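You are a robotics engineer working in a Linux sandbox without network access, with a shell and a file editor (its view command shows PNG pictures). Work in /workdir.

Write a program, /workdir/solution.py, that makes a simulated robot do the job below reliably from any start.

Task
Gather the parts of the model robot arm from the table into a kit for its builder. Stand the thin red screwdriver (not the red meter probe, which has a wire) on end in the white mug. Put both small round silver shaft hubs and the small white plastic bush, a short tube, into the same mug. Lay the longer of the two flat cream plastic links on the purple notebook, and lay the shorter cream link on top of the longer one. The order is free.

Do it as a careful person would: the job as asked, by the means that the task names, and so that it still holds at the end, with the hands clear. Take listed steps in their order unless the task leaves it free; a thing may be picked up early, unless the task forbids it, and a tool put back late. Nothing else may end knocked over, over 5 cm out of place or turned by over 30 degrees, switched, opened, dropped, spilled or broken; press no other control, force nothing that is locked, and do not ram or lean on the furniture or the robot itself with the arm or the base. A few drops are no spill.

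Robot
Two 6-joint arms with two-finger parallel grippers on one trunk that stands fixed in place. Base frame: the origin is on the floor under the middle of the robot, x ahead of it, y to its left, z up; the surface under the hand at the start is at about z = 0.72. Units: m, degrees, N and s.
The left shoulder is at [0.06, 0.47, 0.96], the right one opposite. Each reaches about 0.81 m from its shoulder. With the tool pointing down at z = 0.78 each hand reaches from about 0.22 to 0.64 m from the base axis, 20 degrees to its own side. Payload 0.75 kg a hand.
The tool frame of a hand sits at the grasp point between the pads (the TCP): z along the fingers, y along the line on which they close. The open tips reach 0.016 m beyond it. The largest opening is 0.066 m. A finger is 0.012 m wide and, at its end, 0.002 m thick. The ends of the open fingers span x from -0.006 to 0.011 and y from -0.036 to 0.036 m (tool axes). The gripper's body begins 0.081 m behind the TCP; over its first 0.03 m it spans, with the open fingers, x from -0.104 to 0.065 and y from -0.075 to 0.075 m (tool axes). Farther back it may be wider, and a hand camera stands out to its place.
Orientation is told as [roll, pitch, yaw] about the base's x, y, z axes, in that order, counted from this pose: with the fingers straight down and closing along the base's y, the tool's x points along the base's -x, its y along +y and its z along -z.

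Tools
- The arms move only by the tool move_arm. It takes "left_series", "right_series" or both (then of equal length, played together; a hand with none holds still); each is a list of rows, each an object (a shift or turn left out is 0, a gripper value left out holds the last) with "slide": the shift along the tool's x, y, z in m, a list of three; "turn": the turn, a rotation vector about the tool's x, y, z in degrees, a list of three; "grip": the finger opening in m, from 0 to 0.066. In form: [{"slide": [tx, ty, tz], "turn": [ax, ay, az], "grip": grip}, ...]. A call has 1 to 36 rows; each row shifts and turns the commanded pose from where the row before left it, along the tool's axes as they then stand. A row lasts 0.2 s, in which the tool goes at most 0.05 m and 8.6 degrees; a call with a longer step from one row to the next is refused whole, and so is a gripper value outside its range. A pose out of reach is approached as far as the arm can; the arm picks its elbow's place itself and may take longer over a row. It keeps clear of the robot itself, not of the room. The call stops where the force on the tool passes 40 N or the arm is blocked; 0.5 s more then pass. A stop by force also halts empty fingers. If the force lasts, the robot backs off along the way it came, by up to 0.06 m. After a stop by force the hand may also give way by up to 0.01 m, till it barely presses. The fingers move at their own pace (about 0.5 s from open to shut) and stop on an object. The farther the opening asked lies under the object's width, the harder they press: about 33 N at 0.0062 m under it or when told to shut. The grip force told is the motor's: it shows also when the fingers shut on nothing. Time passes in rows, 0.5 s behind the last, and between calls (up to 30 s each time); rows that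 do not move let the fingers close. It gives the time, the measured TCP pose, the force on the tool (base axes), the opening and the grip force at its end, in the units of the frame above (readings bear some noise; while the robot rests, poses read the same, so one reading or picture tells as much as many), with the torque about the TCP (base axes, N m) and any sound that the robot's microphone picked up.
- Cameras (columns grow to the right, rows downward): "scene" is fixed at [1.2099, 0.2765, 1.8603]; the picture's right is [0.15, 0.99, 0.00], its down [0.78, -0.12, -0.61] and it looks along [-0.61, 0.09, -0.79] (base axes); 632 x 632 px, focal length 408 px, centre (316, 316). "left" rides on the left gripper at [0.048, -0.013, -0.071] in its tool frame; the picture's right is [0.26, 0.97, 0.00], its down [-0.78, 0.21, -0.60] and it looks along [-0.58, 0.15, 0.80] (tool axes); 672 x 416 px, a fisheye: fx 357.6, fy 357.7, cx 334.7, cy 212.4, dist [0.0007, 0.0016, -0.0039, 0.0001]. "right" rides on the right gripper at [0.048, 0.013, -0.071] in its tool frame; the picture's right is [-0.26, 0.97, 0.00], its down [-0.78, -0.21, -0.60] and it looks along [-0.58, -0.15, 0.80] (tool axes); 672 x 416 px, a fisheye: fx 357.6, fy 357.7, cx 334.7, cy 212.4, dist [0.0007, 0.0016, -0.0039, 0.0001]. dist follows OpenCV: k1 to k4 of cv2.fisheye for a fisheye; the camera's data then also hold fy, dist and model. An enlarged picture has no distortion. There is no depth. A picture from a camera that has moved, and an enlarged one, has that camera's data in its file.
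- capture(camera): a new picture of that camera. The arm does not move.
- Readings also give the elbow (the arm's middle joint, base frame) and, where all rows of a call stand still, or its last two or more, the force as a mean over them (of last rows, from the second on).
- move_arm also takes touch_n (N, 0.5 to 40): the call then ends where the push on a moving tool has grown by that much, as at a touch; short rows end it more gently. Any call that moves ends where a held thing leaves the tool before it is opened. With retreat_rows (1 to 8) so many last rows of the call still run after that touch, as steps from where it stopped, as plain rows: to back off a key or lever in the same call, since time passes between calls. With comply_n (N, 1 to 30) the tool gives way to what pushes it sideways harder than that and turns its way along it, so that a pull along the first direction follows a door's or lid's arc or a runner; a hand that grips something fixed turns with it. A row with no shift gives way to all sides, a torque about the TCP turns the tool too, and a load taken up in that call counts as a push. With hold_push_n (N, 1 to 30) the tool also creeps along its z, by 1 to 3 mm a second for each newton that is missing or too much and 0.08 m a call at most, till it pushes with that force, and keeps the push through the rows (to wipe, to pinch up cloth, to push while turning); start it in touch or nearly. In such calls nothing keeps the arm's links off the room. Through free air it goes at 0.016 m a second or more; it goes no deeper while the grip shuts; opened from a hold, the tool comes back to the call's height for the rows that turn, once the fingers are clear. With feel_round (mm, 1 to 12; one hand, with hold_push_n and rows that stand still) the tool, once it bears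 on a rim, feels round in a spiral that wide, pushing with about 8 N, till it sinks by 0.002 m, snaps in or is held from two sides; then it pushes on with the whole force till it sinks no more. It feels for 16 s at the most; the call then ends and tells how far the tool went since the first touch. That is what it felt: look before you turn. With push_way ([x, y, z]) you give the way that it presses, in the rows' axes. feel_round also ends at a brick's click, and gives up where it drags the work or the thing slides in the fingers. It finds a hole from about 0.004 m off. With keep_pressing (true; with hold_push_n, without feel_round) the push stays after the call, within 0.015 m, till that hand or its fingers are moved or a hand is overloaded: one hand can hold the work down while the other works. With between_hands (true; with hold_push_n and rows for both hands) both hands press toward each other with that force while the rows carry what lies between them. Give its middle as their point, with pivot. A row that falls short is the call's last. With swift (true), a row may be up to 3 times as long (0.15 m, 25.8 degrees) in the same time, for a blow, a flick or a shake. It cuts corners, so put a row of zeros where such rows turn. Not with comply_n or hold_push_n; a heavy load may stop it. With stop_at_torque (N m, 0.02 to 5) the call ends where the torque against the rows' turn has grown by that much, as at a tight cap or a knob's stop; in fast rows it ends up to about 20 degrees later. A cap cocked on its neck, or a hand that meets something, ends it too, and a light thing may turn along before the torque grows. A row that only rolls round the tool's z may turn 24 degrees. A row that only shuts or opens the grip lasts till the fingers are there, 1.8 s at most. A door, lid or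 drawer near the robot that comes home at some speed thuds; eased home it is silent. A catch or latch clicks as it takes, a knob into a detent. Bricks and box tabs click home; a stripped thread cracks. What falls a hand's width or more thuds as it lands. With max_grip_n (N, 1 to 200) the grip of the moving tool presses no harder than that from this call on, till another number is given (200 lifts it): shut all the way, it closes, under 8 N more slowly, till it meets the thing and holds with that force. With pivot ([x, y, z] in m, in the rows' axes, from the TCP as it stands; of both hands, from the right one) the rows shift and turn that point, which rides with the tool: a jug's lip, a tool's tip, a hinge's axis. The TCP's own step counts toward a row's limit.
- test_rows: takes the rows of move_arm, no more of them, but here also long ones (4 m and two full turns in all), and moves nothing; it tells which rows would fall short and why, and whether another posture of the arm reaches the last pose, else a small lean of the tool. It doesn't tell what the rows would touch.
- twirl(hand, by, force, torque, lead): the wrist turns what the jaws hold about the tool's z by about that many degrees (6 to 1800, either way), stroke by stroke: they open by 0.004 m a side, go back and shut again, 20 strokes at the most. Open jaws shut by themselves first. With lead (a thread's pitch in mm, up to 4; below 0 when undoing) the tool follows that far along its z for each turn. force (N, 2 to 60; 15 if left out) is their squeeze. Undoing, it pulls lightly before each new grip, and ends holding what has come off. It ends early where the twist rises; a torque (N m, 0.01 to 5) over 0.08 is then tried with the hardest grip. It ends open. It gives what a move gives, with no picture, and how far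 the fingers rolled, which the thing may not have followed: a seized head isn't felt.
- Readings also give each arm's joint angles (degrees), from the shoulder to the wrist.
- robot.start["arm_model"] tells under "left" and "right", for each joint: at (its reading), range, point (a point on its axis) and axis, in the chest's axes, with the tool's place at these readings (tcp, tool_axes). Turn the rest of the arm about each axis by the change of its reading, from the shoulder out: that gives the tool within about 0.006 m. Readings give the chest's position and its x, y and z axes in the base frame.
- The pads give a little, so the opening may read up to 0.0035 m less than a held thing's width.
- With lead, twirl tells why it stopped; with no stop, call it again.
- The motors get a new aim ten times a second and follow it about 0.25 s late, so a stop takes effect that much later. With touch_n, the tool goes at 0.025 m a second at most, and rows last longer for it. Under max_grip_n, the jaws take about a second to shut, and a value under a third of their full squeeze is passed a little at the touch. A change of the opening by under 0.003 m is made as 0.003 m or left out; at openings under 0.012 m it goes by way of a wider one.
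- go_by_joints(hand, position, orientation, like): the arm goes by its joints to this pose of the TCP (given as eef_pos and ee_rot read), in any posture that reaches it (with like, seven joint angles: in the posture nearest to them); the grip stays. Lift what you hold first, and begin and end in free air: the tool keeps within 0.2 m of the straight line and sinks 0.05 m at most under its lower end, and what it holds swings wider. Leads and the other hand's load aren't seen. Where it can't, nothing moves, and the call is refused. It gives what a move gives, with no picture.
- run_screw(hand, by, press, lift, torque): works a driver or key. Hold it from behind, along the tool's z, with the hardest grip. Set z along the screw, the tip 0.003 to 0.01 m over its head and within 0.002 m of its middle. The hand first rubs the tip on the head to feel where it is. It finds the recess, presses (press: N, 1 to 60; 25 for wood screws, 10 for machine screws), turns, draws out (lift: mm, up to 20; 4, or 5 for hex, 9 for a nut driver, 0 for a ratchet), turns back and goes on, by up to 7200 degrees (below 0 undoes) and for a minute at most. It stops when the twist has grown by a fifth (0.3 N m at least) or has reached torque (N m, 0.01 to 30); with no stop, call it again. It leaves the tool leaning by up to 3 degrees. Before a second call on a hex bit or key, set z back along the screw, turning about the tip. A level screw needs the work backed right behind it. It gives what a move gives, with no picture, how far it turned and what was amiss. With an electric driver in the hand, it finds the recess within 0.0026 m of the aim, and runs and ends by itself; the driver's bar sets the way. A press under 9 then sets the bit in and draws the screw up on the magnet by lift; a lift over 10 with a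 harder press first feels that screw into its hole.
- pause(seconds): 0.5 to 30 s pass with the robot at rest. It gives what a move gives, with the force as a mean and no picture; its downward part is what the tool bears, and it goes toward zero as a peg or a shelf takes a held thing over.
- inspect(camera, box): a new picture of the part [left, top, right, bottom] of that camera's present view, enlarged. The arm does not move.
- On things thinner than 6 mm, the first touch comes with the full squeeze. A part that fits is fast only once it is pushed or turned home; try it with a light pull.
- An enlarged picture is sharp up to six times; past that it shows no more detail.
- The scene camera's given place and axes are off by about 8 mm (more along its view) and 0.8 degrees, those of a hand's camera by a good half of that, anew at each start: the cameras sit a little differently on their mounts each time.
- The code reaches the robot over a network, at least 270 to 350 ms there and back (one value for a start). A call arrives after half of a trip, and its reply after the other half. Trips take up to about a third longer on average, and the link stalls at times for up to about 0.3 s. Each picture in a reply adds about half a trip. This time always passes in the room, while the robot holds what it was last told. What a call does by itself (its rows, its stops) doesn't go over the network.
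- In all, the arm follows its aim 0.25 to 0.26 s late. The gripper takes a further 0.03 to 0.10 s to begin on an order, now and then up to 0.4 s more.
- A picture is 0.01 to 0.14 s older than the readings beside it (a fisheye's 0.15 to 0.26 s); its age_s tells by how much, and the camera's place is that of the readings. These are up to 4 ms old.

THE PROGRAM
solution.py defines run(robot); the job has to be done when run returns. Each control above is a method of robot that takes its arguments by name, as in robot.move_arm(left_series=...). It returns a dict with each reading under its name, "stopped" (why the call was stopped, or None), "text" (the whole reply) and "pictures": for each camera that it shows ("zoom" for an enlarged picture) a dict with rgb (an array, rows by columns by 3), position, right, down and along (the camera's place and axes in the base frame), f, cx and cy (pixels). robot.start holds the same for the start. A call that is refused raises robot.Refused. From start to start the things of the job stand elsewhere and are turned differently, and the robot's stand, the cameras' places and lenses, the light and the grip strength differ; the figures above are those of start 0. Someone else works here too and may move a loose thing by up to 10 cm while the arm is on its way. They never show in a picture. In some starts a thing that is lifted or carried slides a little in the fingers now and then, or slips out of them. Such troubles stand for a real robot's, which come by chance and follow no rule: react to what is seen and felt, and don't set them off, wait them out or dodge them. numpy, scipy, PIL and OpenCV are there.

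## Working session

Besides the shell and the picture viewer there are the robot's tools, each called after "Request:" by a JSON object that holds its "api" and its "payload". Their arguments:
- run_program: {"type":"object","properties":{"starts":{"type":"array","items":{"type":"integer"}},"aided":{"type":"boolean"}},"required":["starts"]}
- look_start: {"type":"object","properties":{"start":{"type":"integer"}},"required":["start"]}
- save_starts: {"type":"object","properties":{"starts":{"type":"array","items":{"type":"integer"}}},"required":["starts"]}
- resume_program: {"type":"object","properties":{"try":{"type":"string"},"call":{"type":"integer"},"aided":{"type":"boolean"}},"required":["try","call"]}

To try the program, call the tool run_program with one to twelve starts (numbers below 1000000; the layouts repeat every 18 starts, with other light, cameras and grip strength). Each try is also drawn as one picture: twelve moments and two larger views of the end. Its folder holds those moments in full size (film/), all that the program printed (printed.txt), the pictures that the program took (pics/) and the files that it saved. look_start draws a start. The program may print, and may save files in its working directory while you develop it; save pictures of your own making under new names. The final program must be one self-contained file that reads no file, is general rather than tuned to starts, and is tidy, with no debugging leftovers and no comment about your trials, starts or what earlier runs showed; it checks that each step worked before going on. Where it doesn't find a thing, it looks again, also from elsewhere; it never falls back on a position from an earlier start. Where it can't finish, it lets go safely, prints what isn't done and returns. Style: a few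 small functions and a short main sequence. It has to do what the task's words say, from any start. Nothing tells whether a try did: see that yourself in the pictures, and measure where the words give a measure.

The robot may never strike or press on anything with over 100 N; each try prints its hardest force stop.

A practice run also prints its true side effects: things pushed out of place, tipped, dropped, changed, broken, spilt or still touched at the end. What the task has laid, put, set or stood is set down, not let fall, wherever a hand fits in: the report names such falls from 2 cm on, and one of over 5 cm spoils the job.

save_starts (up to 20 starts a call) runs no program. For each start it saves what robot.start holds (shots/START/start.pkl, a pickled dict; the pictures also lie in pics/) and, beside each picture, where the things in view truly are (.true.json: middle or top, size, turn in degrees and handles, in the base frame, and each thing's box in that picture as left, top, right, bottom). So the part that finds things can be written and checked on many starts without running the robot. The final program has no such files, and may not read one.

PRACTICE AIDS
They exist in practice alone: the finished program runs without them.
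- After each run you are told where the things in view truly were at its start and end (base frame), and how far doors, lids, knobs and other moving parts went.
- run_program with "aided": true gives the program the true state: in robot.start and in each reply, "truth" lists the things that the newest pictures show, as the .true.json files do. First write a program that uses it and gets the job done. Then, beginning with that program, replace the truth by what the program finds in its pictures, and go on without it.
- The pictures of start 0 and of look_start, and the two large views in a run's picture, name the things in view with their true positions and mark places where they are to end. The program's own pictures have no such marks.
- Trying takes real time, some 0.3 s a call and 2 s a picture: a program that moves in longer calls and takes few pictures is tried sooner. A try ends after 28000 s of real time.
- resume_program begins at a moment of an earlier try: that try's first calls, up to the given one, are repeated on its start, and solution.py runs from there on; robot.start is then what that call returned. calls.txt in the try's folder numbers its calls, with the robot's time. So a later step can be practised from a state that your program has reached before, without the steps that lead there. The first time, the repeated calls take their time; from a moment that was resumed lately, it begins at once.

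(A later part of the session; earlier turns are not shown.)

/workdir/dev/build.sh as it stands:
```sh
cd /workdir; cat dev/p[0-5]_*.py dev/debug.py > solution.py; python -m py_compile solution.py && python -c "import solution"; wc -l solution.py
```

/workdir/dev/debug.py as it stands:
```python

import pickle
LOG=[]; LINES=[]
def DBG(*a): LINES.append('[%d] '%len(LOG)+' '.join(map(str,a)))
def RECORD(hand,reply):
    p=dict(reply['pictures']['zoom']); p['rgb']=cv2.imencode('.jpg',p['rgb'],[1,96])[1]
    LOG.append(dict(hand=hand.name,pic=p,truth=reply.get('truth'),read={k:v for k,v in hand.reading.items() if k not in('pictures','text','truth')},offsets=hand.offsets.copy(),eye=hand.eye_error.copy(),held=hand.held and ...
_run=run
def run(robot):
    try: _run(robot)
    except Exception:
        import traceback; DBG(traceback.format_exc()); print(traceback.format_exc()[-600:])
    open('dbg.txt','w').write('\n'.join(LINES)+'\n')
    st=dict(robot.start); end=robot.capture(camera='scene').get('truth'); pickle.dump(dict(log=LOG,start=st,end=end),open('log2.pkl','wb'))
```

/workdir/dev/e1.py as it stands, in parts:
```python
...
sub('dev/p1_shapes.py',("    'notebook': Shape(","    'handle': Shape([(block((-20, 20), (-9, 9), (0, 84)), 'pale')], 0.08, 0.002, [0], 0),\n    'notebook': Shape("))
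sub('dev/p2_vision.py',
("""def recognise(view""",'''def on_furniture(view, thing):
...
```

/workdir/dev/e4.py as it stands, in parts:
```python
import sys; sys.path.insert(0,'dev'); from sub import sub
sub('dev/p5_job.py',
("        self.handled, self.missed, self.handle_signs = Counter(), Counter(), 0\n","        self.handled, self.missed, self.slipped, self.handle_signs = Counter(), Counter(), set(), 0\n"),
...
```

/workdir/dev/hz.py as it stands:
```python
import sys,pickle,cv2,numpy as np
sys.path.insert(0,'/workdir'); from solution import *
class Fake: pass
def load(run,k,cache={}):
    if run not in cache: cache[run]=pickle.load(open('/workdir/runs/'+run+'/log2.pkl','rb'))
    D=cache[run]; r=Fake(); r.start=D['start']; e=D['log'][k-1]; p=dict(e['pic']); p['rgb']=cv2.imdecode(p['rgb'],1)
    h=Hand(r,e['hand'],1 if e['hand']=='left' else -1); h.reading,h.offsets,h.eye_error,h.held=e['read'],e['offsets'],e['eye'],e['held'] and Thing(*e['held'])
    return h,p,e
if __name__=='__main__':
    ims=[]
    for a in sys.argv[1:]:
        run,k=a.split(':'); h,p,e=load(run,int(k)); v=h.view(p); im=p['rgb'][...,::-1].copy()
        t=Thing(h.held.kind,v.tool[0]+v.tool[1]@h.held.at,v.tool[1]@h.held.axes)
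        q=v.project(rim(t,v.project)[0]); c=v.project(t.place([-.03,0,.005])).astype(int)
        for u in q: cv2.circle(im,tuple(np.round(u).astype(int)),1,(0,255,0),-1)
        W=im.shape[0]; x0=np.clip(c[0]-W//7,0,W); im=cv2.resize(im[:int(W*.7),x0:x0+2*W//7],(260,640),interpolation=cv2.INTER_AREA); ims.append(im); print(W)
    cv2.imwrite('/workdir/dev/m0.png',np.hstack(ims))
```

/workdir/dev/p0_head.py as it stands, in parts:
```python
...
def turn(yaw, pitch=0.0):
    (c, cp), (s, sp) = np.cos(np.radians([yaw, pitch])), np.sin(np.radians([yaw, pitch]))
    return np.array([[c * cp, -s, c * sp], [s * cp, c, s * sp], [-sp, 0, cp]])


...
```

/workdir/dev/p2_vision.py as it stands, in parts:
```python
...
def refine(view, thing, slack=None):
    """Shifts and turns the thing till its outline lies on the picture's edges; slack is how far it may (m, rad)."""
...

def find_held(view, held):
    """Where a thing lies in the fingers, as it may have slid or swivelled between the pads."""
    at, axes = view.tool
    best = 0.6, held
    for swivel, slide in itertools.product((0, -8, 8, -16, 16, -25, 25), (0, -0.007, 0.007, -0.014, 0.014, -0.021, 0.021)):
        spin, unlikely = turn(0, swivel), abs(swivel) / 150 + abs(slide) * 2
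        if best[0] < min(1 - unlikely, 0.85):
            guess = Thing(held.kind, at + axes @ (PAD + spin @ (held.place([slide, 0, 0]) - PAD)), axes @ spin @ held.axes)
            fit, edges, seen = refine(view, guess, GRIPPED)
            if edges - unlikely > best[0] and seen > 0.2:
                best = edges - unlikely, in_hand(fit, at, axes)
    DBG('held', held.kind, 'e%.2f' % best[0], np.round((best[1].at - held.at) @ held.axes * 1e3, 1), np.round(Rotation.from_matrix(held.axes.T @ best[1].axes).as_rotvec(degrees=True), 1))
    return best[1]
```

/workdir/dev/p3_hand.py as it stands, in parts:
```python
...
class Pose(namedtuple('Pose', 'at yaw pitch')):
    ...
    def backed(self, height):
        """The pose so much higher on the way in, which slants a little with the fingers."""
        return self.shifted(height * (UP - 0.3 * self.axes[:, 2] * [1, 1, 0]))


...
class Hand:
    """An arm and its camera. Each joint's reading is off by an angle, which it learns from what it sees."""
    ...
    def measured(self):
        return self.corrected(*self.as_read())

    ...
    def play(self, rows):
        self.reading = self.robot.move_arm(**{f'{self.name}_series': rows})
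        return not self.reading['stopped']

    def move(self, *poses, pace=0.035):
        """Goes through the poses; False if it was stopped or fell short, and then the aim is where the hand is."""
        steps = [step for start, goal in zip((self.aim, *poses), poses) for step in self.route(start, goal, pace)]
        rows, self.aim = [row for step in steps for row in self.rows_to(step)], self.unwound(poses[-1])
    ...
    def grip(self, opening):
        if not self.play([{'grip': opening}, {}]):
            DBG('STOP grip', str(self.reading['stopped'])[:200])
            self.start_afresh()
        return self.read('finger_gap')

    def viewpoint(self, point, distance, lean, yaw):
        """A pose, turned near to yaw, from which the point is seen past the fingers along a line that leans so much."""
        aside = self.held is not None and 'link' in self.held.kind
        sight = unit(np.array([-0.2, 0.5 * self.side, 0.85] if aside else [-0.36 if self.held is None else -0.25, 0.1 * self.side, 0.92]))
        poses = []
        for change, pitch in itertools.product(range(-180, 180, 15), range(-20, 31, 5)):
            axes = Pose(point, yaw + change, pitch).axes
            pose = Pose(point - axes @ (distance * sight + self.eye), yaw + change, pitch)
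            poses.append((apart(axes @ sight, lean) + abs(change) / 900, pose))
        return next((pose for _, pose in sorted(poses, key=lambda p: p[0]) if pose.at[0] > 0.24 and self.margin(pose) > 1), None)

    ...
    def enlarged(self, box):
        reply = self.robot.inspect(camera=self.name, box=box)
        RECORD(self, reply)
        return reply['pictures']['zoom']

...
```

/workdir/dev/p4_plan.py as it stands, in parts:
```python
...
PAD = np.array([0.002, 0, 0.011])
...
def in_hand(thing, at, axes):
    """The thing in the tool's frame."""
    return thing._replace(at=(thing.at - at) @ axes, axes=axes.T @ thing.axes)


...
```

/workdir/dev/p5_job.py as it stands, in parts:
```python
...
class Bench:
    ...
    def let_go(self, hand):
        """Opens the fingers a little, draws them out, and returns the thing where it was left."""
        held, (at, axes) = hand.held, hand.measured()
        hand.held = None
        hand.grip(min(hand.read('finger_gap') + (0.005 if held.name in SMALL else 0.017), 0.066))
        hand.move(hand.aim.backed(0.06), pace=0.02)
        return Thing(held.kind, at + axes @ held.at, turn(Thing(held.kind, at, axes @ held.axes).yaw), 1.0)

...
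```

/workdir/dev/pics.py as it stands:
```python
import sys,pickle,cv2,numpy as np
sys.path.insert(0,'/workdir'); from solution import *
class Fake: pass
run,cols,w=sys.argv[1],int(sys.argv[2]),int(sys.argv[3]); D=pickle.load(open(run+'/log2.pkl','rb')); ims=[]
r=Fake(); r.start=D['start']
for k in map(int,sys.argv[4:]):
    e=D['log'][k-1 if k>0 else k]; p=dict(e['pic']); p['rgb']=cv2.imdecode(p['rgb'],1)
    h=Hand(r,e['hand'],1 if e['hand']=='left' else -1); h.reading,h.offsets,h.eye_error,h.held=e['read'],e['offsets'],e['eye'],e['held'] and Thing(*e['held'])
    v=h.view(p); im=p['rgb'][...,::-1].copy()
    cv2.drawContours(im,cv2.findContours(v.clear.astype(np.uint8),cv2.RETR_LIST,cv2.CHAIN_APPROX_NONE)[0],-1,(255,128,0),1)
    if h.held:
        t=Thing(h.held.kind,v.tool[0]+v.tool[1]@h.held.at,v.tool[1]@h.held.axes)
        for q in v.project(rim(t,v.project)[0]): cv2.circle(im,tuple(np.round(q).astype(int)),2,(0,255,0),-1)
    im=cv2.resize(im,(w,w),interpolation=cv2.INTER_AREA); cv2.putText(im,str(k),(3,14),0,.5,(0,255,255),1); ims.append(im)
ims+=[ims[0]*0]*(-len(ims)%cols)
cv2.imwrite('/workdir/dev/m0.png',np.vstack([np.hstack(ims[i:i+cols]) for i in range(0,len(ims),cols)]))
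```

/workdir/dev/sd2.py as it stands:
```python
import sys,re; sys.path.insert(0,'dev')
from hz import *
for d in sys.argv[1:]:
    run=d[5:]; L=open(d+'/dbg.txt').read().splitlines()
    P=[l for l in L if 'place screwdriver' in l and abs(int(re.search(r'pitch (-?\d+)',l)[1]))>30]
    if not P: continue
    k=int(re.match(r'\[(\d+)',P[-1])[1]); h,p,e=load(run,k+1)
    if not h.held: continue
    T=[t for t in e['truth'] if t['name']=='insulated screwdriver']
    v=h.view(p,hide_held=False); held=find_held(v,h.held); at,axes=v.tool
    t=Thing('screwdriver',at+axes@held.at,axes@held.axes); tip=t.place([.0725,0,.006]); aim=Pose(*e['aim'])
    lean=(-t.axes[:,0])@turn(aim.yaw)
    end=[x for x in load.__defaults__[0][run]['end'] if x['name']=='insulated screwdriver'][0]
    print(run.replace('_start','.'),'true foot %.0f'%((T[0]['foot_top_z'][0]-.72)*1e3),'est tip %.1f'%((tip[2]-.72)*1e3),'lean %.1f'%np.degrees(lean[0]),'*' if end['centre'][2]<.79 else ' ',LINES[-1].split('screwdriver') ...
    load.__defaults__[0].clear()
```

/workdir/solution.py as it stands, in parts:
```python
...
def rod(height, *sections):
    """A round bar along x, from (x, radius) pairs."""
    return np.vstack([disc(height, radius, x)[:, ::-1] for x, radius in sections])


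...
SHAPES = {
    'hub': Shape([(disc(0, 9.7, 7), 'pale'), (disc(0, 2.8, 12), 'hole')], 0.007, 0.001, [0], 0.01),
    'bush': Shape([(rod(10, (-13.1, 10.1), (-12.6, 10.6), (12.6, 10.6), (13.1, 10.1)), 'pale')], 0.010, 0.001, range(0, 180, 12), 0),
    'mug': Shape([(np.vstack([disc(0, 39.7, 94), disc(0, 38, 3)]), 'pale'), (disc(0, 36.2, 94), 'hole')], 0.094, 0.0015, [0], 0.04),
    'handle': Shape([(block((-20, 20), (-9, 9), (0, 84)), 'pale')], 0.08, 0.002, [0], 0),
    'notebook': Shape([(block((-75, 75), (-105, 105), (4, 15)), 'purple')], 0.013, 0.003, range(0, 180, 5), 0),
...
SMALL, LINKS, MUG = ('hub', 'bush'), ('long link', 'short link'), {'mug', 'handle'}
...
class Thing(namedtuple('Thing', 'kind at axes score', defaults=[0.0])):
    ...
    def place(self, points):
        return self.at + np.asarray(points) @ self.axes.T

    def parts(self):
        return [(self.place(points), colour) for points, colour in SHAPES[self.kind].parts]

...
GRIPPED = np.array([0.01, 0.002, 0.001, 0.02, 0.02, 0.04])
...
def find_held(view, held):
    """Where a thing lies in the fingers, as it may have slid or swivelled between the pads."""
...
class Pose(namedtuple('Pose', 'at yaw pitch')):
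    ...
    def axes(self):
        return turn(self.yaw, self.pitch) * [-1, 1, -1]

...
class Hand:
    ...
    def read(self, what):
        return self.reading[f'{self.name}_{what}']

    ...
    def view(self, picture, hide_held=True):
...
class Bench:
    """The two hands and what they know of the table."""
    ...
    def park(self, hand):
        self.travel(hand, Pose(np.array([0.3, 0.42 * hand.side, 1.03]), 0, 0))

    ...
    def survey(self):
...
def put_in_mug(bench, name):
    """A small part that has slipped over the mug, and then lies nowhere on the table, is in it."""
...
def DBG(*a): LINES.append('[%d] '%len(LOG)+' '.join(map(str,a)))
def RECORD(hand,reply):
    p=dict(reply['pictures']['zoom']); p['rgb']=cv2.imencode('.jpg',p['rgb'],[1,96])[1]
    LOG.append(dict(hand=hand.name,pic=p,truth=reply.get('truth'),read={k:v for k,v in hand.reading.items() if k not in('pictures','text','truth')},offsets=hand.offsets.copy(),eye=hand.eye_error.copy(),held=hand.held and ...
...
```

View /workdir/dev/m0.png

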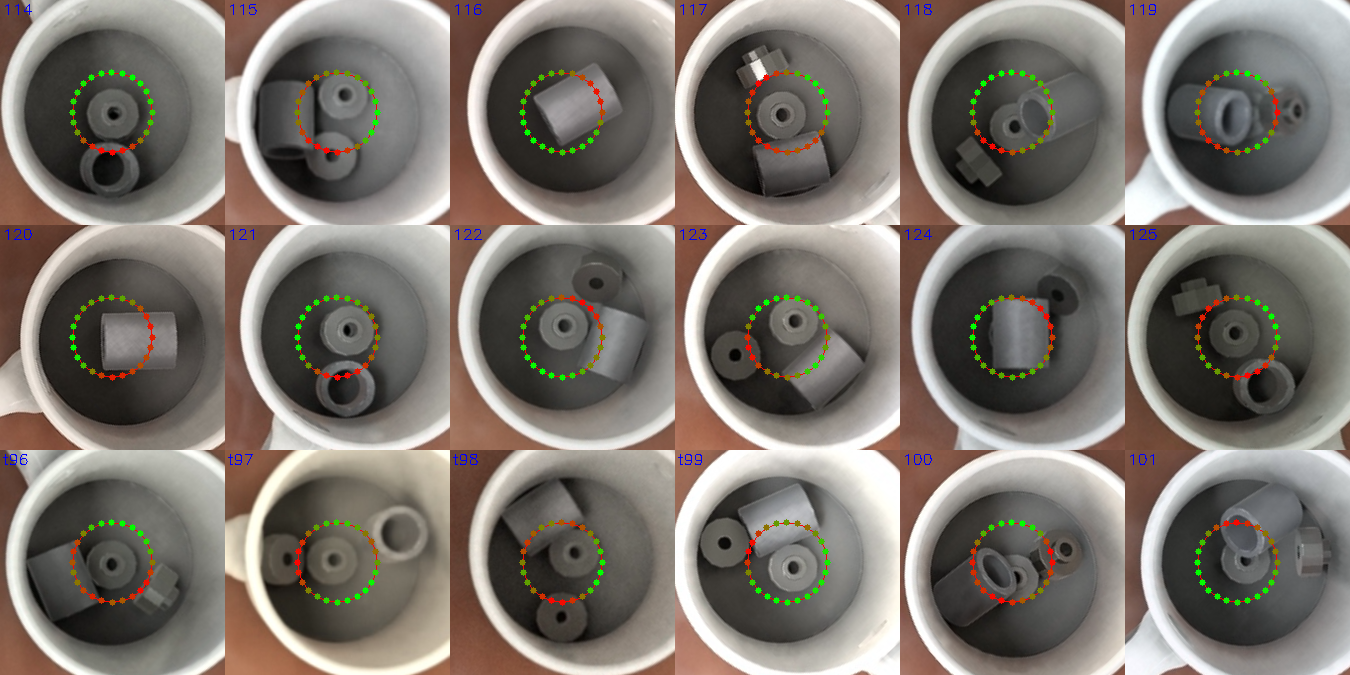

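```bash
cd /workdir && python dev/pics.py runs/026_start133 4 340 45 46 55 56; python - <<'EOF'
import sys; sys.path.insert(0,'dev')
from hz import *
for k in (42,45,46,55,56):
    h,p,e=load('026_start133',k)
    print(k,np.round(h.measured()[0],3),np.round(e['aim'][1:]),e['read'][h.name+'_joint angles'],e['read'][h.name+'_elbow'])
    for t in e['truth']:
        if t['name'] in('mug','insulated screwdriver'): print('   ',t['name'],t['centre'],t['yaw'],t.get('foot_top_z'))
EOF
sed -n 160,185p runs/026_start133/calls.txt | cut -c1-200
```

```text
42 [ 0.418 -0.203  1.005] [15. 15.] [35.3, 29.0, 0.0, 60.2, 2.8, 108.7, 23.2] [0.221, -0.356, 1.1929]
    insulated screwdriver [0.439, 0.056, 0.726] -63.0 [0.717, 0.734]
    mug [0.399, -0.211, 0.767] -177.0 [0.72, 0.815]
45 [ 0.428 -0.204  0.974] [-60. -44.] [52.8, 28.9, 0.0, 75.2, -41.4, 97.4, 118.3] [0.1792, -0.3132, 1.1939]
    insulated screwdriver [0.416, -0.205, 0.91] 0.0 [0.837, 0.983]
    mug [0.399, -0.211, 0.767] -177.0 [0.72, 0.815]
46 [ 0.43  -0.193  1.015] [30. 10.] [37.1, 28.3, 0.0, 58.4, -1.0, 105.5, 9.2] [0.2151, -0.3519, 1.196]
    insulated screwdriver [0.374, -0.218, 0.975] 103.0 [0.931, 1.019]
    mug [0.399, -0.211, 0.767] -177.0 [0.72, 0.815]
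55 [ 0.427 -0.212  0.986] [120. -43.] [18.7, 21.5, 0.0, 84.6, 39.5, 88.2, -107.5] [0.2171, -0.417, 1.2168]
    insulated screwdriver [0.416, -0.212, 0.921] 180.0 [0.848, 0.994]
    mug [0.399, -0.211, 0.767] -177.0 [0.72, 0.815]
56 [ 0.415 -0.185  0.863] [120. -43.] [22.2, 31.9, 0.0, 93.5, 43.9, 72.8, -117.7] [0.253, -0.391, 1.183]
    insulated screwdriver [0.403, -0.186, 0.799] 179.0 [0.726, 0.872]
    mug [0.399, -0.211, 0.768] -177.0 [0.72, 0.815]
160 368.4 s move_arm
161 370.1 s move_arm
162 375.7 s move_arm
163 379.3 s move_arm
164 380.7 s move_arm
165 381.0 s inspect
166 388.2 s move_arm
167 388.6 s inspect
168 390.7 s move_arm
169 393.6 s move_arm
170 395.3 s move_arm
171 395.6 s inspect
172 397.8 s move_arm
173 399.4 s move_arm
174 400.9 s move_arm
175 402.3 s move_arm
176 410.5 s move_arm
177 412.5 s move_arm
178 414.2 s move_arm
179 414.7 s inspect
180 416.7 s move_arm
181 418.1 s move_arm
182 419.5 s move_arm
183 421.2 s move_arm
184 425.2 s move_arm
185 425.6 s inspect
```

View /workdir/dev/m0.png

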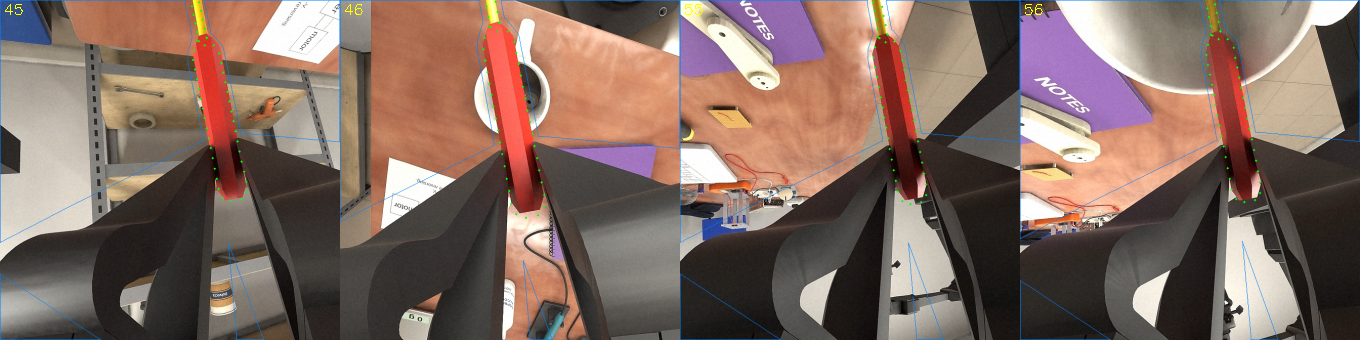

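```bash
cd /workdir && python - <<'EOF'
import sys; sys.path.insert(0,'dev'); from sub import sub
sub('dev/p3_hand.py',("aside = self.held is not None and 'link' in self.held.kind","aside = self.held is not None and self.held.name not in SMALL"))
EOF
cat > dev/tail_refuse.py <<'EOF'

_lower=Hand.lower; _n=[0]
def lower(self,pose):
    if self.held and self.held.kind=='screwdriver' and abs(pose.pitch)>30 and pose.at[2]>.82 and _n[0]<2:
        _n[0]+=1; _lower(self,pose.backed(.06)); DBG('FORCED refusal'); return .06
    return _lower(self,pose)
Hand.lower=lower
def _run(robot):
    bench=Bench(robot); bench.survey(); print(put_in_mug(bench,'screwdriver')); bench.park(bench.busy)
EOF
sh dev/build.sh && cat dev/tail_refuse.py >> solution.py
```

```text
1207 solution.py
```

Request:
{"api": "run_program", "payload": {"starts": [133,129,134,136,128,132], "aided": true}}

```text
start 133: the program ran to its end; ended at 233 s after 91 calls; force stops 0; side effects: none; picture: runs/027_start133/film.png
truly, at the start (base frame, m): insulated screwdriver middle [0.375, 0.439, 0.726], turned -6.0 degrees; mug middle [0.399, -0.211, 0.767], turned -177.0 degrees; motor stand middle [0.847, 0.954, 0.799], turned -98.0 degrees; shaft hub middle [0.399, 0.038, 0.726], turned -134.0 degrees; shaft hub middle [0.413, -0.055, 0.726], turned 177.0 degrees; nylon bush middle [0.406, -0.103, 0.73], turned 81.0 degrees; long link middle [0.399, 0.254, 0.728], turned 124.0 degrees; notebook middle [0.557, -0.035, 0.729], turned 108.0 degrees; short link middle [0.508, 0.113, 0.728], turned 4.0 degrees; circuit board middle [0.62, 0.21, 0.726], turned -85.0 degrees
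truly, at the end (base frame, m): insulated screwdriver middle [0.431, -0.187, 0.798], turned 128.0 degrees; mug middle [0.399, -0.211, 0.767], turned -177.0 degrees; motor stand middle [0.847, 0.954, 0.799], turned -98.0 degrees; shaft hub middle [0.399, 0.038, 0.726], turned -134.0 degrees; shaft hub middle [0.413, -0.055, 0.726], turned 177.0 degrees; nylon bush middle [0.406, -0.103, 0.73], turned 81.0 degrees; long link middle [0.399, 0.254, 0.728], turned 124.0 degrees; notebook middle [0.557, -0.035, 0.729], turned 108.0 degrees; short link middle [0.508, 0.113, 0.728], turned 4.0 degrees
truly, parts that move: spray button slides from 0 (shut) to 6 (open) mm: -0 at the start, -0 to -0 on the way, -0 at the end
True

start 129: the program ran to its end; ended at 236 s after 93 calls; force stops 0; side effects: none; picture: runs/027_start129/film.png
truly, at the start (base frame, m): insulated screwdriver middle [0.277, 0.399, 0.726], turned 0.0 degrees; mug middle [0.395, -0.336, 0.767], turned 89.0 degrees; motor stand middle [0.797, 0.854, 0.799], turned -98.0 degrees; shaft hub middle [0.299, -0.009, 0.726], turned 151.0 degrees; shaft hub middle [0.292, -0.208, 0.726], turned -123.0 degrees; nylon bush middle [0.292, -0.332, 0.73], turned 89.0 degrees; long link middle [0.383, 0.206, 0.728], turned -21.0 degrees; notebook middle [0.502, -0.134, 0.729], turned 178.0 degrees; short link middle [0.52, 0.029, 0.728], turned 9.0 degrees; circuit board middle [0.57, 0.11, 0.726], turned -85.0 degrees
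truly, at the end (base frame, m): insulated screwdriver middle [0.401, -0.362, 0.787], turned -78.0 degrees; mug middle [0.395, -0.336, 0.767], turned 89.0 degrees; motor stand middle [0.797, 0.854, 0.799], turned -98.0 degrees; shaft hub middle [0.299, -0.009, 0.726], turned 151.0 degrees; shaft hub middle [0.292, -0.208, 0.726], turned -123.0 degrees; nylon bush middle [0.292, -0.332, 0.73], turned 89.0 degrees; long link middle [0.383, 0.206, 0.728], turned -21.0 degrees; notebook middle [0.502, -0.134, 0.729], turned 178.0 degrees; short link middle [0.52, 0.029, 0.728], turned 9.0 degrees; wiring sheet middle [0.6, -0.38, 0.72], its own corners [[0.534, -0.27, 0.72], [0.519, -0.48, 0.721], [0.666, -0.49, 0.721], [0.681, -0.28, 0.72]], 100% lying open; test probe middle [0.554, 0.64, 0.726], turned -90.0 degrees
truly, parts that move: spray button slides from 0 (shut) to 6 (open) mm: -0 at the start, -0 to -0 on the way, -0 at the end; space bar slides from 0 (shut) to 2 (open) mm: -0 at the start, -0 to -0 on the way, -0 at the end; enter key slides from 0 (shut) to 2 (open) mm: -0 at the start, -0 to -0 on the way, -0 at the end
True

start 134: the program ran to its end; ended at 241 s after 91 calls; force stops 0; side effects: none; picture: runs/027_start134/film.png
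truly, at the start (base frame, m): insulated screwdriver middle [0.424, 0.338, 0.726], turned 131.0 degrees; mug middle [0.369, -0.415, 0.767], turned -43.0 degrees; motor stand middle [0.747, 0.854, 0.799], turned -98.0 degrees; shaft hub middle [0.318, -0.041, 0.726], turned -29.0 degrees; shaft hub middle [0.293, -0.09, 0.726], turned 179.0 degrees; nylon bush middle [0.333, -0.237, 0.73], turned 135.0 degrees; long link middle [0.386, 0.106, 0.728], turned -12.0 degrees; notebook middle [0.463, -0.113, 0.729], turned -175.0 degrees; short link middle [0.415, 0.223, 0.728], turned 172.0 degrees; circuit board middle [0.52, 0.11, 0.726], turned -85.0 degrees; cross screwdriver middle [0.63, 0.07, 0.735], turned -86.0 degrees; spray button middle [0.69, -0.23, 0.844], slid to -0.0 (shut 0.0, open 0.006)
truly, at the end (base frame, m): insulated screwdriver middle [0.358, -0.394, 0.787], turned -147.0 degrees; mug middle [0.369, -0.415, 0.767], turned -43.0 degrees; motor stand middle [0.747, 0.854, 0.799], turned -98.0 degrees; shaft hub middle [0.318, -0.041, 0.726], turned -29.0 degrees; shaft hub middle [0.293, -0.09, 0.726], turned 179.0 degrees; nylon bush middle [0.333, -0.237, 0.73], turned 135.0 degrees; long link middle [0.331, 0.142, 0.728], turned -13.0 degrees; notebook middle [0.463, -0.113, 0.729], turned -175.0 degrees; short link middle [0.415, 0.223, 0.728], turned 172.0 degrees; wiring sheet middle [0.55, -0.38, 0.72], its own corners [[0.483, -0.27, 0.72], [0.469, -0.48, 0.721], [0.616, -0.49, 0.721], [0.631, -0.281, 0.72]], 100% lying open; test probe middle [0.504, 0.64, 0.726], turned -90.0 degrees; red meter lead middle [0.59, 0.485, 0.726]
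truly, parts that move: spray button slides from 0 (shut) to 6 (open) mm: -0 at the start, -0 to -0 on the way, -0 at the end; space bar slides from 0 (shut) to 2 (open) mm: -0 at the start, -0 to -0 on the way, -0 at the end; enter key slides from 0 (shut) to 2 (open) mm: -0 at the start, -0 to -0 on the way, -0 at the end
True

start 136: the program ran to its end; ended at 227 s after 91 calls; force stops 0; side effects: none; picture: runs/027_start136/film.png
truly, at the start (base frame, m): insulated screwdriver middle [0.522, 0.42, 0.726], turned -149.0 degrees; mug middle [0.456, -0.298, 0.767], turned 3.0 degrees; motor stand middle [0.847, 0.954, 0.799], turned -98.0 degrees; shaft hub middle [0.365, -0.093, 0.726], turned -105.0 degrees; shaft hub middle [0.405, -0.067, 0.726], turned -152.0 degrees; nylon bush middle [0.374, -0.175, 0.73], turned -24.0 degrees; long link middle [0.372, 0.277, 0.728], turned -150.0 degrees; notebook middle [0.534, 0.003, 0.726], turned -7.0 degrees; short link middle [0.506, 0.232, 0.728], turned 104.0 degrees; circuit board middle [0.62, 0.21, 0.726], turned -85.0 degrees
truly, at the end (base frame, m): insulated screwdriver middle [0.444, -0.293, 0.787], turned 142.0 degrees; mug middle [0.456, -0.298, 0.767], turned 3.0 degrees; motor stand middle [0.847, 0.954, 0.799], turned -98.0 degrees; shaft hub middle [0.365, -0.093, 0.726], turned -105.0 degrees; shaft hub middle [0.405, -0.067, 0.726], turned -152.0 degrees; nylon bush middle [0.374, -0.175, 0.73], turned -24.0 degrees; long link middle [0.372, 0.277, 0.728], turned -150.0 degrees; notebook middle [0.534, 0.003, 0.726], turned -7.0 degrees; short link middle [0.506, 0.232, 0.728], turned 104.0 degrees
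truly, parts that move: spray button slides from 0 (shut) to 6 (open) mm: -0 at the start, -0 to -0 on the way, -0 at the end; enter key slides from 0 (shut) to 2 (open) mm: -0 at the start, -0 to -0 on the way, -0 at the end; space bar slides from 0 (shut) to 2 (open) mm: -0 at the start, -0 to -0 on the way, -0 at the end
True

start 128: the program ran to its end; ended at 231 s after 91 calls; force stops 0; side effects: none; picture: runs/027_start128/film.png
truly, at the start (base frame, m): insulated screwdriver middle [0.398, 0.385, 0.726], turned 162.0 degrees; mug middle [0.357, -0.332, 0.767], turned -100.0 degrees; motor stand middle [0.847, 0.854, 0.799], turned -98.0 degrees; shaft hub middle [0.355, -0.188, 0.726], turned 161.0 degrees; shaft hub middle [0.356, -0.034, 0.726], turned 33.0 degrees; nylon bush middle [0.448, -0.12, 0.73], turned 60.0 degrees; long link middle [0.375, 0.163, 0.728], turned 40.0 degrees; notebook middle [0.561, -0.104, 0.729], turned 5.0 degrees; short link middle [0.509, 0.135, 0.728], turned -62.0 degrees; circuit board middle [0.62, 0.11, 0.726], turned -85.0 degrees
truly, at the end (base frame, m): insulated screwdriver middle [0.359, -0.34, 0.799], turned 37.0 degrees; mug middle [0.357, -0.332, 0.767], turned -100.0 degrees; motor stand middle [0.847, 0.854, 0.799], turned -98.0 degrees; shaft hub middle [0.355, -0.188, 0.726], turned 161.0 degrees; shaft hub middle [0.356, -0.034, 0.726], turned 33.0 degrees; nylon bush middle [0.448, -0.12, 0.73], turned 60.0 degrees; long link middle [0.375, 0.163, 0.728], turned 40.0 degrees; notebook middle [0.561, -0.104, 0.729], turned 5.0 degrees; short link middle [0.509, 0.135, 0.728], turned -62.0 degrees
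truly, parts that move: spray button slides from 0 (shut) to 6 (open) mm: -0 at the start, -0 to -0 on the way, -0 at the end; printed wheel turns from 0 (shut) to 360 (open) degrees: 0 at the start, 0 to 0 on the way, 0 at the end; space bar slides from 0 (shut) to 2 (open) mm: -0 at the start, -0 to -0 on the way, -0 at the end
True

start 132: the program ran to its end; ended at 229 s after 92 calls; force stops 0; side effects: none; picture: runs/027_start132/film.png
truly, at the start (base frame, m): insulated screwdriver middle [0.373, 0.299, 0.726], turned -30.0 degrees; mug middle [0.451, -0.413, 0.767], turned -128.0 degrees; motor stand middle [0.797, 0.854, 0.799], turned -98.0 degrees; shaft hub middle [0.295, -0.113, 0.726], turned 56.0 degrees; shaft hub middle [0.335, -0.168, 0.726], turned -50.0 degrees; nylon bush middle [0.342, -0.357, 0.73], turned -103.0 degrees; long link middle [0.32, 0.143, 0.728], turned 89.0 degrees; notebook middle [0.452, -0.136, 0.726], turned -173.0 degrees; short link middle [0.458, 0.119, 0.728], turned 7.0 degrees; circuit board middle [0.57, 0.11, 0.726], turned -85.0 degrees; cross screwdriver middle [0.68, 0.07, 0.735], turned -86.0 degrees
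truly, at the end (base frame, m): insulated screwdriver middle [0.467, -0.392, 0.787], turned -179.0 degrees; mug middle [0.451, -0.413, 0.767], turned -128.0 degrees; motor stand middle [0.797, 0.854, 0.799], turned -98.0 degrees; shaft hub middle [0.295, -0.113, 0.726], turned 56.0 degrees; shaft hub middle [0.335, -0.168, 0.726], turned -50.0 degrees; nylon bush middle [0.342, -0.357, 0.73], turned -103.0 degrees; long link middle [0.32, 0.143, 0.728], turned 89.0 degrees; notebook middle [0.452, -0.136, 0.726], turned -173.0 degrees; short link middle [0.458, 0.119, 0.728], turned 7.0 degrees; wiring sheet middle [0.6, -0.38, 0.72], its own corners [[0.533, -0.27, 0.72], [0.519, -0.48, 0.721], [0.666, -0.49, 0.721], [0.681, -0.281, 0.72]], 100% lying open; test probe middle [0.554, 0.64, 0.726], turned -90.0 degrees
truly, parts that move: spray button slides from 0 (shut) to 6 (open) mm: -0 at the start, -0 to -0 on the way, -0 at the end; space bar slides from 0 (shut) to 2 (open) mm: -0 at the start, -0 to -0 on the way, -0 at the end; enter key slides from 0 (shut) to 2 (open) mm: -0 at the start, -0 to -0 on the way, -0 at the end; sprung minus contact slides from 0 (shut) to 4 (open) mm: -0 at the start, -0 to -0 on the way, -0 at the end
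True
```

```bash
cd /workdir && sh dev/build.sh; for r in runs/027_*; do echo $r; grep -E "search|confirm mug|place screw" $r/dbg.txt | grep -v "s0.00" | cut -c1-100 | tail -6; done; python dev/sd.py runs/027_*; python dev/sd2.py runs/027_*
```

```text
1207 solution.py
runs/027_start128
[19] place screwdriver yaw -45 pitch -44 miss [-8.3 10.  60.9] 0.0113
[20] confirm mug e0.79 s1.00 [1.   0.11] [-2.3  2.5 -0.9]
[21] place screwdriver yaw -0 pitch -44 miss [-12.4  -0.   59.8] 0.0113
[22] confirm mug e0.75 s1.00 [1.   0.06] [-2.3 -1.1 -0.5]
[23] place screwdriver yaw -90 pitch -43 miss [1.  0.4 0.2] 0.0113
[24] confirm mug e0.72 s0.33 [1.   0.44] [-0.1  0.2  1.2]
runs/027_start129
[19] place screwdriver yaw -30 pitch -43 miss [-10.6   7.3  61.3] 0.0116
[20] confirm mug e0.95 s1.00 [1.  0.1] [-2.6  0.1  1.4]
[21] place screwdriver yaw 45 pitch -43 miss [-7.8 -8.7 60.6] 0.0107
[22] confirm mug e0.93 s1.00 [1.  0.1] [-1.7 -0.   1.1]
[23] place screwdriver yaw -75 pitch -43 miss [ 0.7  1.2 -0.1] 0.0107
[24] confirm mug e1.00 s0.32 [1.   0.19] [-2.1  2.3 -0.8]
runs/027_start132
[19] place screwdriver yaw -15 pitch -43 miss [-11.8   2.6  60.6] 0.0102
[20] confirm mug e0.95 s1.00 [1.   0.31] [-1.  -0.2 -1.8]
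[21] place screwdriver yaw -60 pitch -43 miss [-6.6 10.9 60.3] 0.0102
[22] confirm mug e0.93 s1.00 [1.   0.29] [ 1.6 -0.6 -0.5]
[23] place screwdriver yaw 45 pitch -43 miss [ 0.7  0.7 -0.9] 0.0102
[24] confirm mug e0.78 s0.36 [1. 0.] [ 0.2 -1.3  0.7]
runs/027_start133
[19] place screwdriver yaw -45 pitch -53 miss [-11.6  10.7  59.5] 0.0113
[20] confirm mug e0.79 s1.00 [1.   0.06] [1.2 0.6 4.2]
[21] place screwdriver yaw 15 pitch -53 miss [-14.3  -3.1  60.1] 0.0113
[22] confirm mug e0.79 s1.00 [1.   0.08] [-1.   3.   2.2]
[23] place screwdriver yaw 60 pitch -53 miss [0.5 2.4 2.9] 0.0113
[24] confirm mug e0.76 s0.22 [1. 0.] [-1.1  5.5  1.4]
runs/027_start134
[19] place screwdriver yaw 45 pitch -43 miss [-8.6 -8.6 60.8] 0.0116
[20] confirm mug e0.99 s1.00 [1.   0.03] [-1.9 -0.   1.8]
[21] place screwdriver yaw -45 pitch -43 miss [-9.3  8.7 59.6] 0.0115
[22] confirm mug e1.00 s1.00 [1.   0.05] [-0.4  2.2  1.3]
[23] place screwdriver yaw 90 pitch -43 miss [2.  2.2 2.3] 0.0115
[24] confirm mug e0.96 s0.33 [1.   0.12] [1.4 2.5 1.7]
runs/027_start136
[19] place screwdriver yaw -30 pitch -43 miss [-11.8   6.5  59.2] 0.0115
[20] confirm mug e1.00 s1.00 [1.   0.03] [-1.2  0.   0.5]
[21] place screwdriver yaw -75 pitch -43 miss [-3.4 11.8 60.4] 0.0101
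[22] confirm mug e1.00 s1.00 [1.   0.06] [-0.2 -0.6 -0. ]
[23] place screwdriver yaw 60 pitch -43 miss [ 0.4 -0.1 -1.7] 0.0101
[24] confirm mug e0.96 s0.37 [1. 0.] [-0.5 -0.2 -1.1]
027.128 p-43  [1.  0.4 0.2] 0.01 held ( 25, -1,z79) foot 6 end ( 27, -1,z79)   (-125, -5,z 6) (-279, -4,z 6) (-193, 88,z10)
027.129 p-43  [ 0.7  1.2 -0.1] 0 held ( 19,  4,z84) foot 12 end (  8,  4,z67) * (-359, -3,z 6) (-169,-61,z 6) (-49,-93,z10)
027.132 p-43  [ 0.7  0.7 -0.9] 0 held ( 17,  3,z84) foot 12 end (  7,  1,z67) * ( 83,320,z 6) ( 72,253,z 6) (-56,114,z10)
027.133 p-53  [0.5 2.4 2.9] 0.01 held ( 27, -3,z79) foot 6 end ( 26,  0,z78)   (205,140,z 6) (132, 82,z 6) ( 87, 64,z10)
027.134 p-43  [2.  2.2 2.3] 0.01 held ( 22,  0,z79) foot 6 end (  8, -3,z67) * (361, 37,z 6) (312, 62,z 6) (165, 22,z10)
027.136 p-43  [ 0.4 -0.1 -1.7] 0 held ( 20, -2,z82) foot 9 end (  9, -3,z67) * (142,165,z 6) (185,144,z 6) ( 76,117,z10)
027.128 true foot 6 est tip 4.8 lean 2.0    e0.94 [-0.3 -0.  -1.3] [-0.   4.3 -0.1]
027.129 true foot 12 est tip 0.8 lean 6.3 *  e0.94 [ 2.2  0.1 -0.7] [-0.   0.1  0.1]
027.132 true foot 12 est tip 2.7 lean 6.1 *  e0.91 [ 1.4  0.1 -0.5] [-0.   0.3  0.1]
027.133 true foot 6 est tip 7.1 lean 5.3    e0.93 [0.8 0.5 0.8] [-0.   0.4  0.7]
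027.134 true foot 6 est tip 5.4 lean 6.0 *  e1.00 [ 0.9 -0.2 -0.2] [-0.1  0.4 -0.1]
027.136 true foot 9 est tip -0.5 lean 6.9 *  e0.92 [ 2.2  0.2 -1.6] [-0.1 -0.3 -0. ]
```

```bash
cd /workdir && cat > dev/sd3.py <<'EOF'
import sys,re; sys.path.insert(0,'dev')
from hz import *
import solution as S
base=S.SHAPES['screwdriver']; G=S.GRIPPED.copy()
def shape(r): return base._replace(parts=[(rod(6,(-72.5,4.3*r/6.2),(-68,r),(-5,r),(2,3)),'red'),base.parts[1]])
rows=[]
for d in sys.argv[1:]:
    run=d[5:]; L=open(d+'/dbg.txt').read().splitlines()
    i=[n for n,l in enumerate(L) if 'pick screwdriver' in l][-1]
    ks=[int(re.match(r'\[(\d+)',l)[1]) for l in L[i:] if 'held screwdriver' in l]
    if not ks: continue
    k=ks[0]; h,p,e=load(run,k)
    T=[t for t in e['truth'] if t['name']=='insulated screwdriver']
    if not T or not h.held: continue
    gap=h.read('finger_gap'); v=h.view(p,hide_held=False); at,axes=v.tool; out=[]
    def err(held):
        t=Thing('screwdriver',at+axes@held.at,axes@held.axes); return (t.place([.0725,0,.006])[2]-T[0]['foot_top_z'][0])*1e3
    out.append(err(h.held))
    for r,z in((6.2,.001),(6.2,.0002),(5.8,.001),(5.8,.0003),(gap*500+.3,.001)):
        S.SHAPES['screwdriver']=shape(r); S.GRIPPED[:]=G; S.GRIPPED[2]=z
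        out.append(err(find_held(v,h.held)))
    rows.append(out); print(run[:3],run[-3:],'%.1f'%(gap*1e3),np.round(out,1))
    load.__defaults__[0].clear()
rows=np.array(rows); print(np.round(rows.mean(0),1),np.round(rows.std(0),1))
EOF
python dev/sd3.py runs/025_* runs/026_* runs/027_*
```

```text
025 114 11.5 [4.9 2.1 1.4 6.7 1.4 3.7]
025 115 11.4 [2.3 8.5 8.5 0.9 7.6 0. ]
025 116 10.0 [ 0.2 -9.5 -9.2 -4.3 -1.1 -1.1]
025 117 11.5 [2.8 2.  2.2 4.6 1.7 2.6]
025 118 11.2 [-2.4 -1.5 -0.7  2.1 -0.9  0.6]
025 119 11.4 [ 3.2  4.9 -1.5 10.3  4.8  7.3]
025 120 11.6 [ 1.2 -0.2 -0.1  3.3 -0.7  0.2]
025 121 11.6 [2.6 1.6 0.7 7.  0.6 2.9]
025 122 10.0 [ 3.5 -6.9 -8.2 -8.3  2.6  2.2]
025 123 11.4 [5.  1.9 0.8 6.9 0.7 4.5]
025 124 11.6 [ 1.4 -1.5 -1.9  4.  -1.7 -0.6]
025 125 11.2 [-0.5 -5.7  0.3 -2.7 -0.2  1.4]
026 126 11.6 [-2.7 -1.9 -1.2  0.7 -0.6 -1.4]
026 127 11.2 [-1.4  0.1  0.5  3.7  0.3  2.4]
026 128 11.6 [0.2 0.1 0.9 5.2 0.3 0.2]
026 129 11.6 [-4.  -1.3 -1.1  4.2 -6.3 -5.2]
026 130 11.5 [ 2.  -1.8 -1.9  2.1 -2.1 -0.8]
026 131 11.4 [-4.9 -8.7 -9.2  2.3  2.   2. ]
026 132 10.2 [ 3.1 -6.5 -8.2 -4.1 -9.3 -0.1]
026 133 11.6 [ 1.3  3.  -0.5  8.6  0.3  4.8]
026 134 11.6 [ 2.1  1.5 -0.4  5.2  0.3  2.3]
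026 135 10.1 [ 5.1  8.6  2.8 -3.  -8.   0.8]
026 136 11.5 [-0.7 -6.1 -5.5 -4.7 -6.2  2.4]
026 137 10.1 [ 2.1 -6.7  4.7 -1.   1.2 11.3]
027 128 11.3 [-0.8  0.2  0.7  0.1  1.1  0.2]
027 129 11.6 [-4.1 -1.  -0.8  2.7 -1.3 -0.3]
027 132 10.2 [ 2.  -7.7 -5.5 -2.2 -6.  -8.4]
027 133 11.3 [4.3 6.1 5.7 9.2 5.3 8.3]
027 134 11.6 [-0.   0.7  1.3  2.5  1.   1.2]
027 136 11.5 [-2.4 -1.  -0.   1.8 -0.4 -0. ]
[ 0.8 -0.9 -0.9  2.1 -0.5  1.4] [2.7 4.7 4.1 4.4 3.6 3.6]
```

```bash
cd /workdir && python - <<'EOF'
import sys; sys.path.insert(0,'dev'); from sub import sub
s=open('dev/p2_vision.py').read()
i=s.index('def find_held')
s=s[:i]+'''def find_held(view, held):
    """Where a thing lies in the fingers, as it may have slid or swivelled between the pads.

    The screwdriver's ends are mostly hidden, so only a long slide along it is believed.
    """
    at, axes = view.tool
    best, found = 0.6, held
    for swivel, slide in itertools.product((0, -8, 8, -16, 16, -25, 25), (0, -0.007, 0.007, -0.014, 0.014, -0.021, 0.021)):
        spin, unlikely = turn(0, swivel), abs(swivel) / 150 + abs(slide) * 2
        if best < min(1 - unlikely, 0.85):
            guess = Thing(held.kind, at + axes @ (PAD + spin @ (held.place([slide, 0, 0]) - PAD)), axes @ spin @ held.axes)
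            fit, edges, seen = refine(view, guess, GRIPPED)
            if edges - unlikely > best and seen > 0.2:
                best, found = edges - unlikely, in_hand(fit, at, axes)
    DBG('held', held.kind, 'e%.2f' % best, np.round((found.at - held.at) @ held.axes * 1e3, 1), np.round(Rotation.from_matrix(held.axes.T @ found.axes).as_rotvec(degrees=True), 1))
    slid = (found.at - PAD) @ found.axes[:, 0] - (held.at - PAD) @ held.axes[:, 0]
    return found._replace(at=found.place([-slid, 0, 0])) if held.kind == 'screwdriver' and abs(slid) < 0.012 else found
'''
open('dev/p2_vision.py','w').write(s)
s=open('dev/sd3.py').read().replace("((6.2,.001),(6.2,.0002),(5.8,.001),(5.8,.0003),(gap*500+.3,.001))","((6.2,.001),)")
open('dev/sd3.py','w').write(s)
EOF
sh dev/build.sh; python dev/sd3.py runs/025_* runs/026_* runs/027_* | tr '\n' ';'; echo; grep -h "held screwdriver" runs/02[4-6]_*/dbg.txt | python -c "
import sys,re
for l in sys.stdin:
    v=[float(x) for x in re.findall(r'-?\d+\.\d*',l.split(' e',1)[1])]
    if abs(v[1])>9 or abs(v[5])>4: print(l,end='')"
```

```text
1211 solution.py
025 114 11.5 [4.9 4.9];025 115 11.4 [2.3 5. ];025 116 10.0 [ 0.2 -2. ];025 117 11.5 [2.8 2.7];025 118 11.2 [-2.4 -2.4];025 119 11.4 [3.2 3.9];025 120 11.6 [1.2 1.2];025 121 11.6 [2.6 2.6];025 122 10.0 [3.5 2.4];025 123 11.4 [5. 5.];025 124 11.6 [1.4 1.4];025 125 11.2 [-0.5 -1.2];026 126 11.6 [-2.7 -2.8];026 127 11.2 [-1.4 -1.5];026 128 11.6 [0.2 0. ];026 129 11.6 [-4. -4.];026 130 11.5 [2. 2.];026 131 11.4 [-4.9 -5.2];026 132 10.2 [3.1 1.8];026 133 11.6 [1.3 1.6];026 134 11.6 [2.1 2. ];026 135 10.1 [5.1 4.9];026 136 11.5 [-0.7 -0.7];026 137 10.1 [2.1 1.1];027 128 11.3 [-0.8 -0.9];027 129 11.6 [-4.1 -4.1];027 132 10.2 [2.  0.7];027 133 11.3 [4.3 4.4];027 134 11.6 [-0. -0.];027 136 11.5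 [-2.4 -2.5];[0.8 0.7] [2.7 2.9];
[216] held screwdriver e0.90 [ 9.9  1.5 -7.8] [-0.1 -0.7  0. ]
[46] held screwdriver e1.00 [-1.   0.8 -0.8] [-0.  -4.2 -0.3]
[183] held screwdriver e0.91 [-1.6  1.3  5.8] [ 0.  -8.2  1.1]
[76] held screwdriver e0.95 [ 1.  -0.2  2.4] [-0.1 -8.   1. ]
[81] held screwdriver e0.87 [10.8  2.9 -8.7] [-0.1 -1.1  1.3]
[44] held screwdriver e0.85 [-0.6 -1.1 -3.9] [-0.3 15.9 -2.2]
[51] held screwdriver e0.86 [11.9  1.8 -7.2] [-0.1 -0.9  2. ]
[48] held screwdriver e0.85 [3.6 1.2 7.7] [-0.3 -9.9  1. ]
[47] held screwdriver e0.87 [-1.8  0.6  0.5] [-0.1  4.7  0.7]
[41] held screwdriver e0.85 [1.5 0.4 6.4] [ -0.4 -15.7   2.1]
```

```bash
cd /workdir && python - <<'EOF'
import sys; sys.path.insert(0,'dev'); from sub import sub
sub('dev/p3_hand.py',
('''        self.reading = self.robot.move_arm(**{f'{self.name}_series': rows})
        return not self.reading['stopped']
''','''        try:
            self.reading = self.robot.move_arm(**{f'{self.name}_series': rows})
        except self.robot.Refused:
            return False
        return not self.reading['stopped']
'''),
('''    def viewpoint(self''','''    def withdraw(self, opening):
        self.grip(min(opening, 0.066))
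        self.move(self.aim.backed(0.06), pace=0.02)

    def viewpoint(self'''))
sub('dev/p5_job.py',
('''        """Opens the fingers a little, draws them out, and returns the thing where it was left."""
        held, (at, axes) = hand.held, hand.measured()
        hand.held = None
        hand.grip(min(hand.read('finger_gap') + (0.005 if held.name in SMALL else 0.017), 0.066))
        hand.move(hand.aim.backed(0.06), pace=0.02)
''','''        """Opens the fingers a little, draws them out, feels that no small part clings to them, and returns the thing where it was left."""
        held, pose, gap, (at, axes) = hand.held, hand.aim, hand.read('finger_gap'), hand.measured()
        hand.held = None
        hand.withdraw(gap + (0.005 if held.name in SMALL else 0.017))
        if held.name in SMALL and hand.grip(0) > 0.003:
            DBG('CLINGS', hand.read('finger_gap'))
            hand.lower(pose)
            hand.withdraw(gap + 0.012)
'''))
EOF
cat > dev/final.py <<'EOF'
import re,glob
s=''.join(open(f).read() for f in sorted(glob.glob('/workdir/dev/p[0-5]_*.py')))
s=''.join(l for l in s.splitlines(True) if not re.match(r'\s*(DBG|RECORD)\(',l))
old='''        reply = self.robot.inspect(camera=self.name, box=box)
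        return reply['pictures']['zoom']
'''
assert old in s
s=s.replace(old,"        return self.robot.inspect(camera=self.name, box=box)['pictures']['zoom']\n")
s=re.sub(r'\n+(# ---- )',r'\n\n\n\1',s).rstrip()+'\n'
assert 'DBG' not in s and 'RECORD' not in s and 'open(' not in s and 'truth' not in s
open('/workdir/solution.py','w').write(s)
EOF
python dev/final.py && python -c "import solution" && wc -l solution.py && (python -m pyflakes solution.py 2>&1 | head); awk 'length>140' solution.py | wc -l; awk '{ if (length>m) m=length } END {print m}' solution.py; grep -n -i -E "start [0-9]|trial|earlier run|#" solution.py
python - <<'EOF'
import ast,re
src=open('/workdir/solution.py').read(); t=ast.parse(src)
for n in ast.walk(t):
    if isinstance(n,(ast.FunctionDef,ast.ClassDef)) and len(re.findall(r'\b'+n.name+r'\b',src))<2: print('unused',n.name)
    if isinstance(n,ast.FunctionDef):
        st={x.id for x in ast.walk(n) if isinstance(x,ast.Name) and isinstance(x.ctx,ast.Store)}|{a.arg for a in n.args.args}
        ld={x.id for x in ast.walk(n) if isinstance(x,ast.Name) and isinstance(x.ctx,ast.Load)}
        if st-ld-{'_','self'}: print(n.name,st-ld-{'_','self'})
        if n.end_lineno-n.lineno>24: print('long',n.name,n.end_lineno-n.lineno+1)
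for n in t.body:
    if isinstance(n,ast.Assign):
        for x in ast.walk(n.targets[0]):
            if isinstance(x,ast.Name) and len(re.findall(r'\b'+x.id+r'\b',src))<2: print('unused',x.id)
EOF
```

```text
1185 solution.py
python3.13: No module named pyflakes
11
152
35:# ---- What the things look like: convex parts, in mm from the middle of each thing's foot ----
123:# ---- Finding things in a picture ----
353:# ---- The arms ----
614:# ---- Choosing grasps ----
758:# ---- Looking round and doing the job ----
long candidates 29
colour_match {'shares'}
long pick 28
long set_down 26
long bring 26
```

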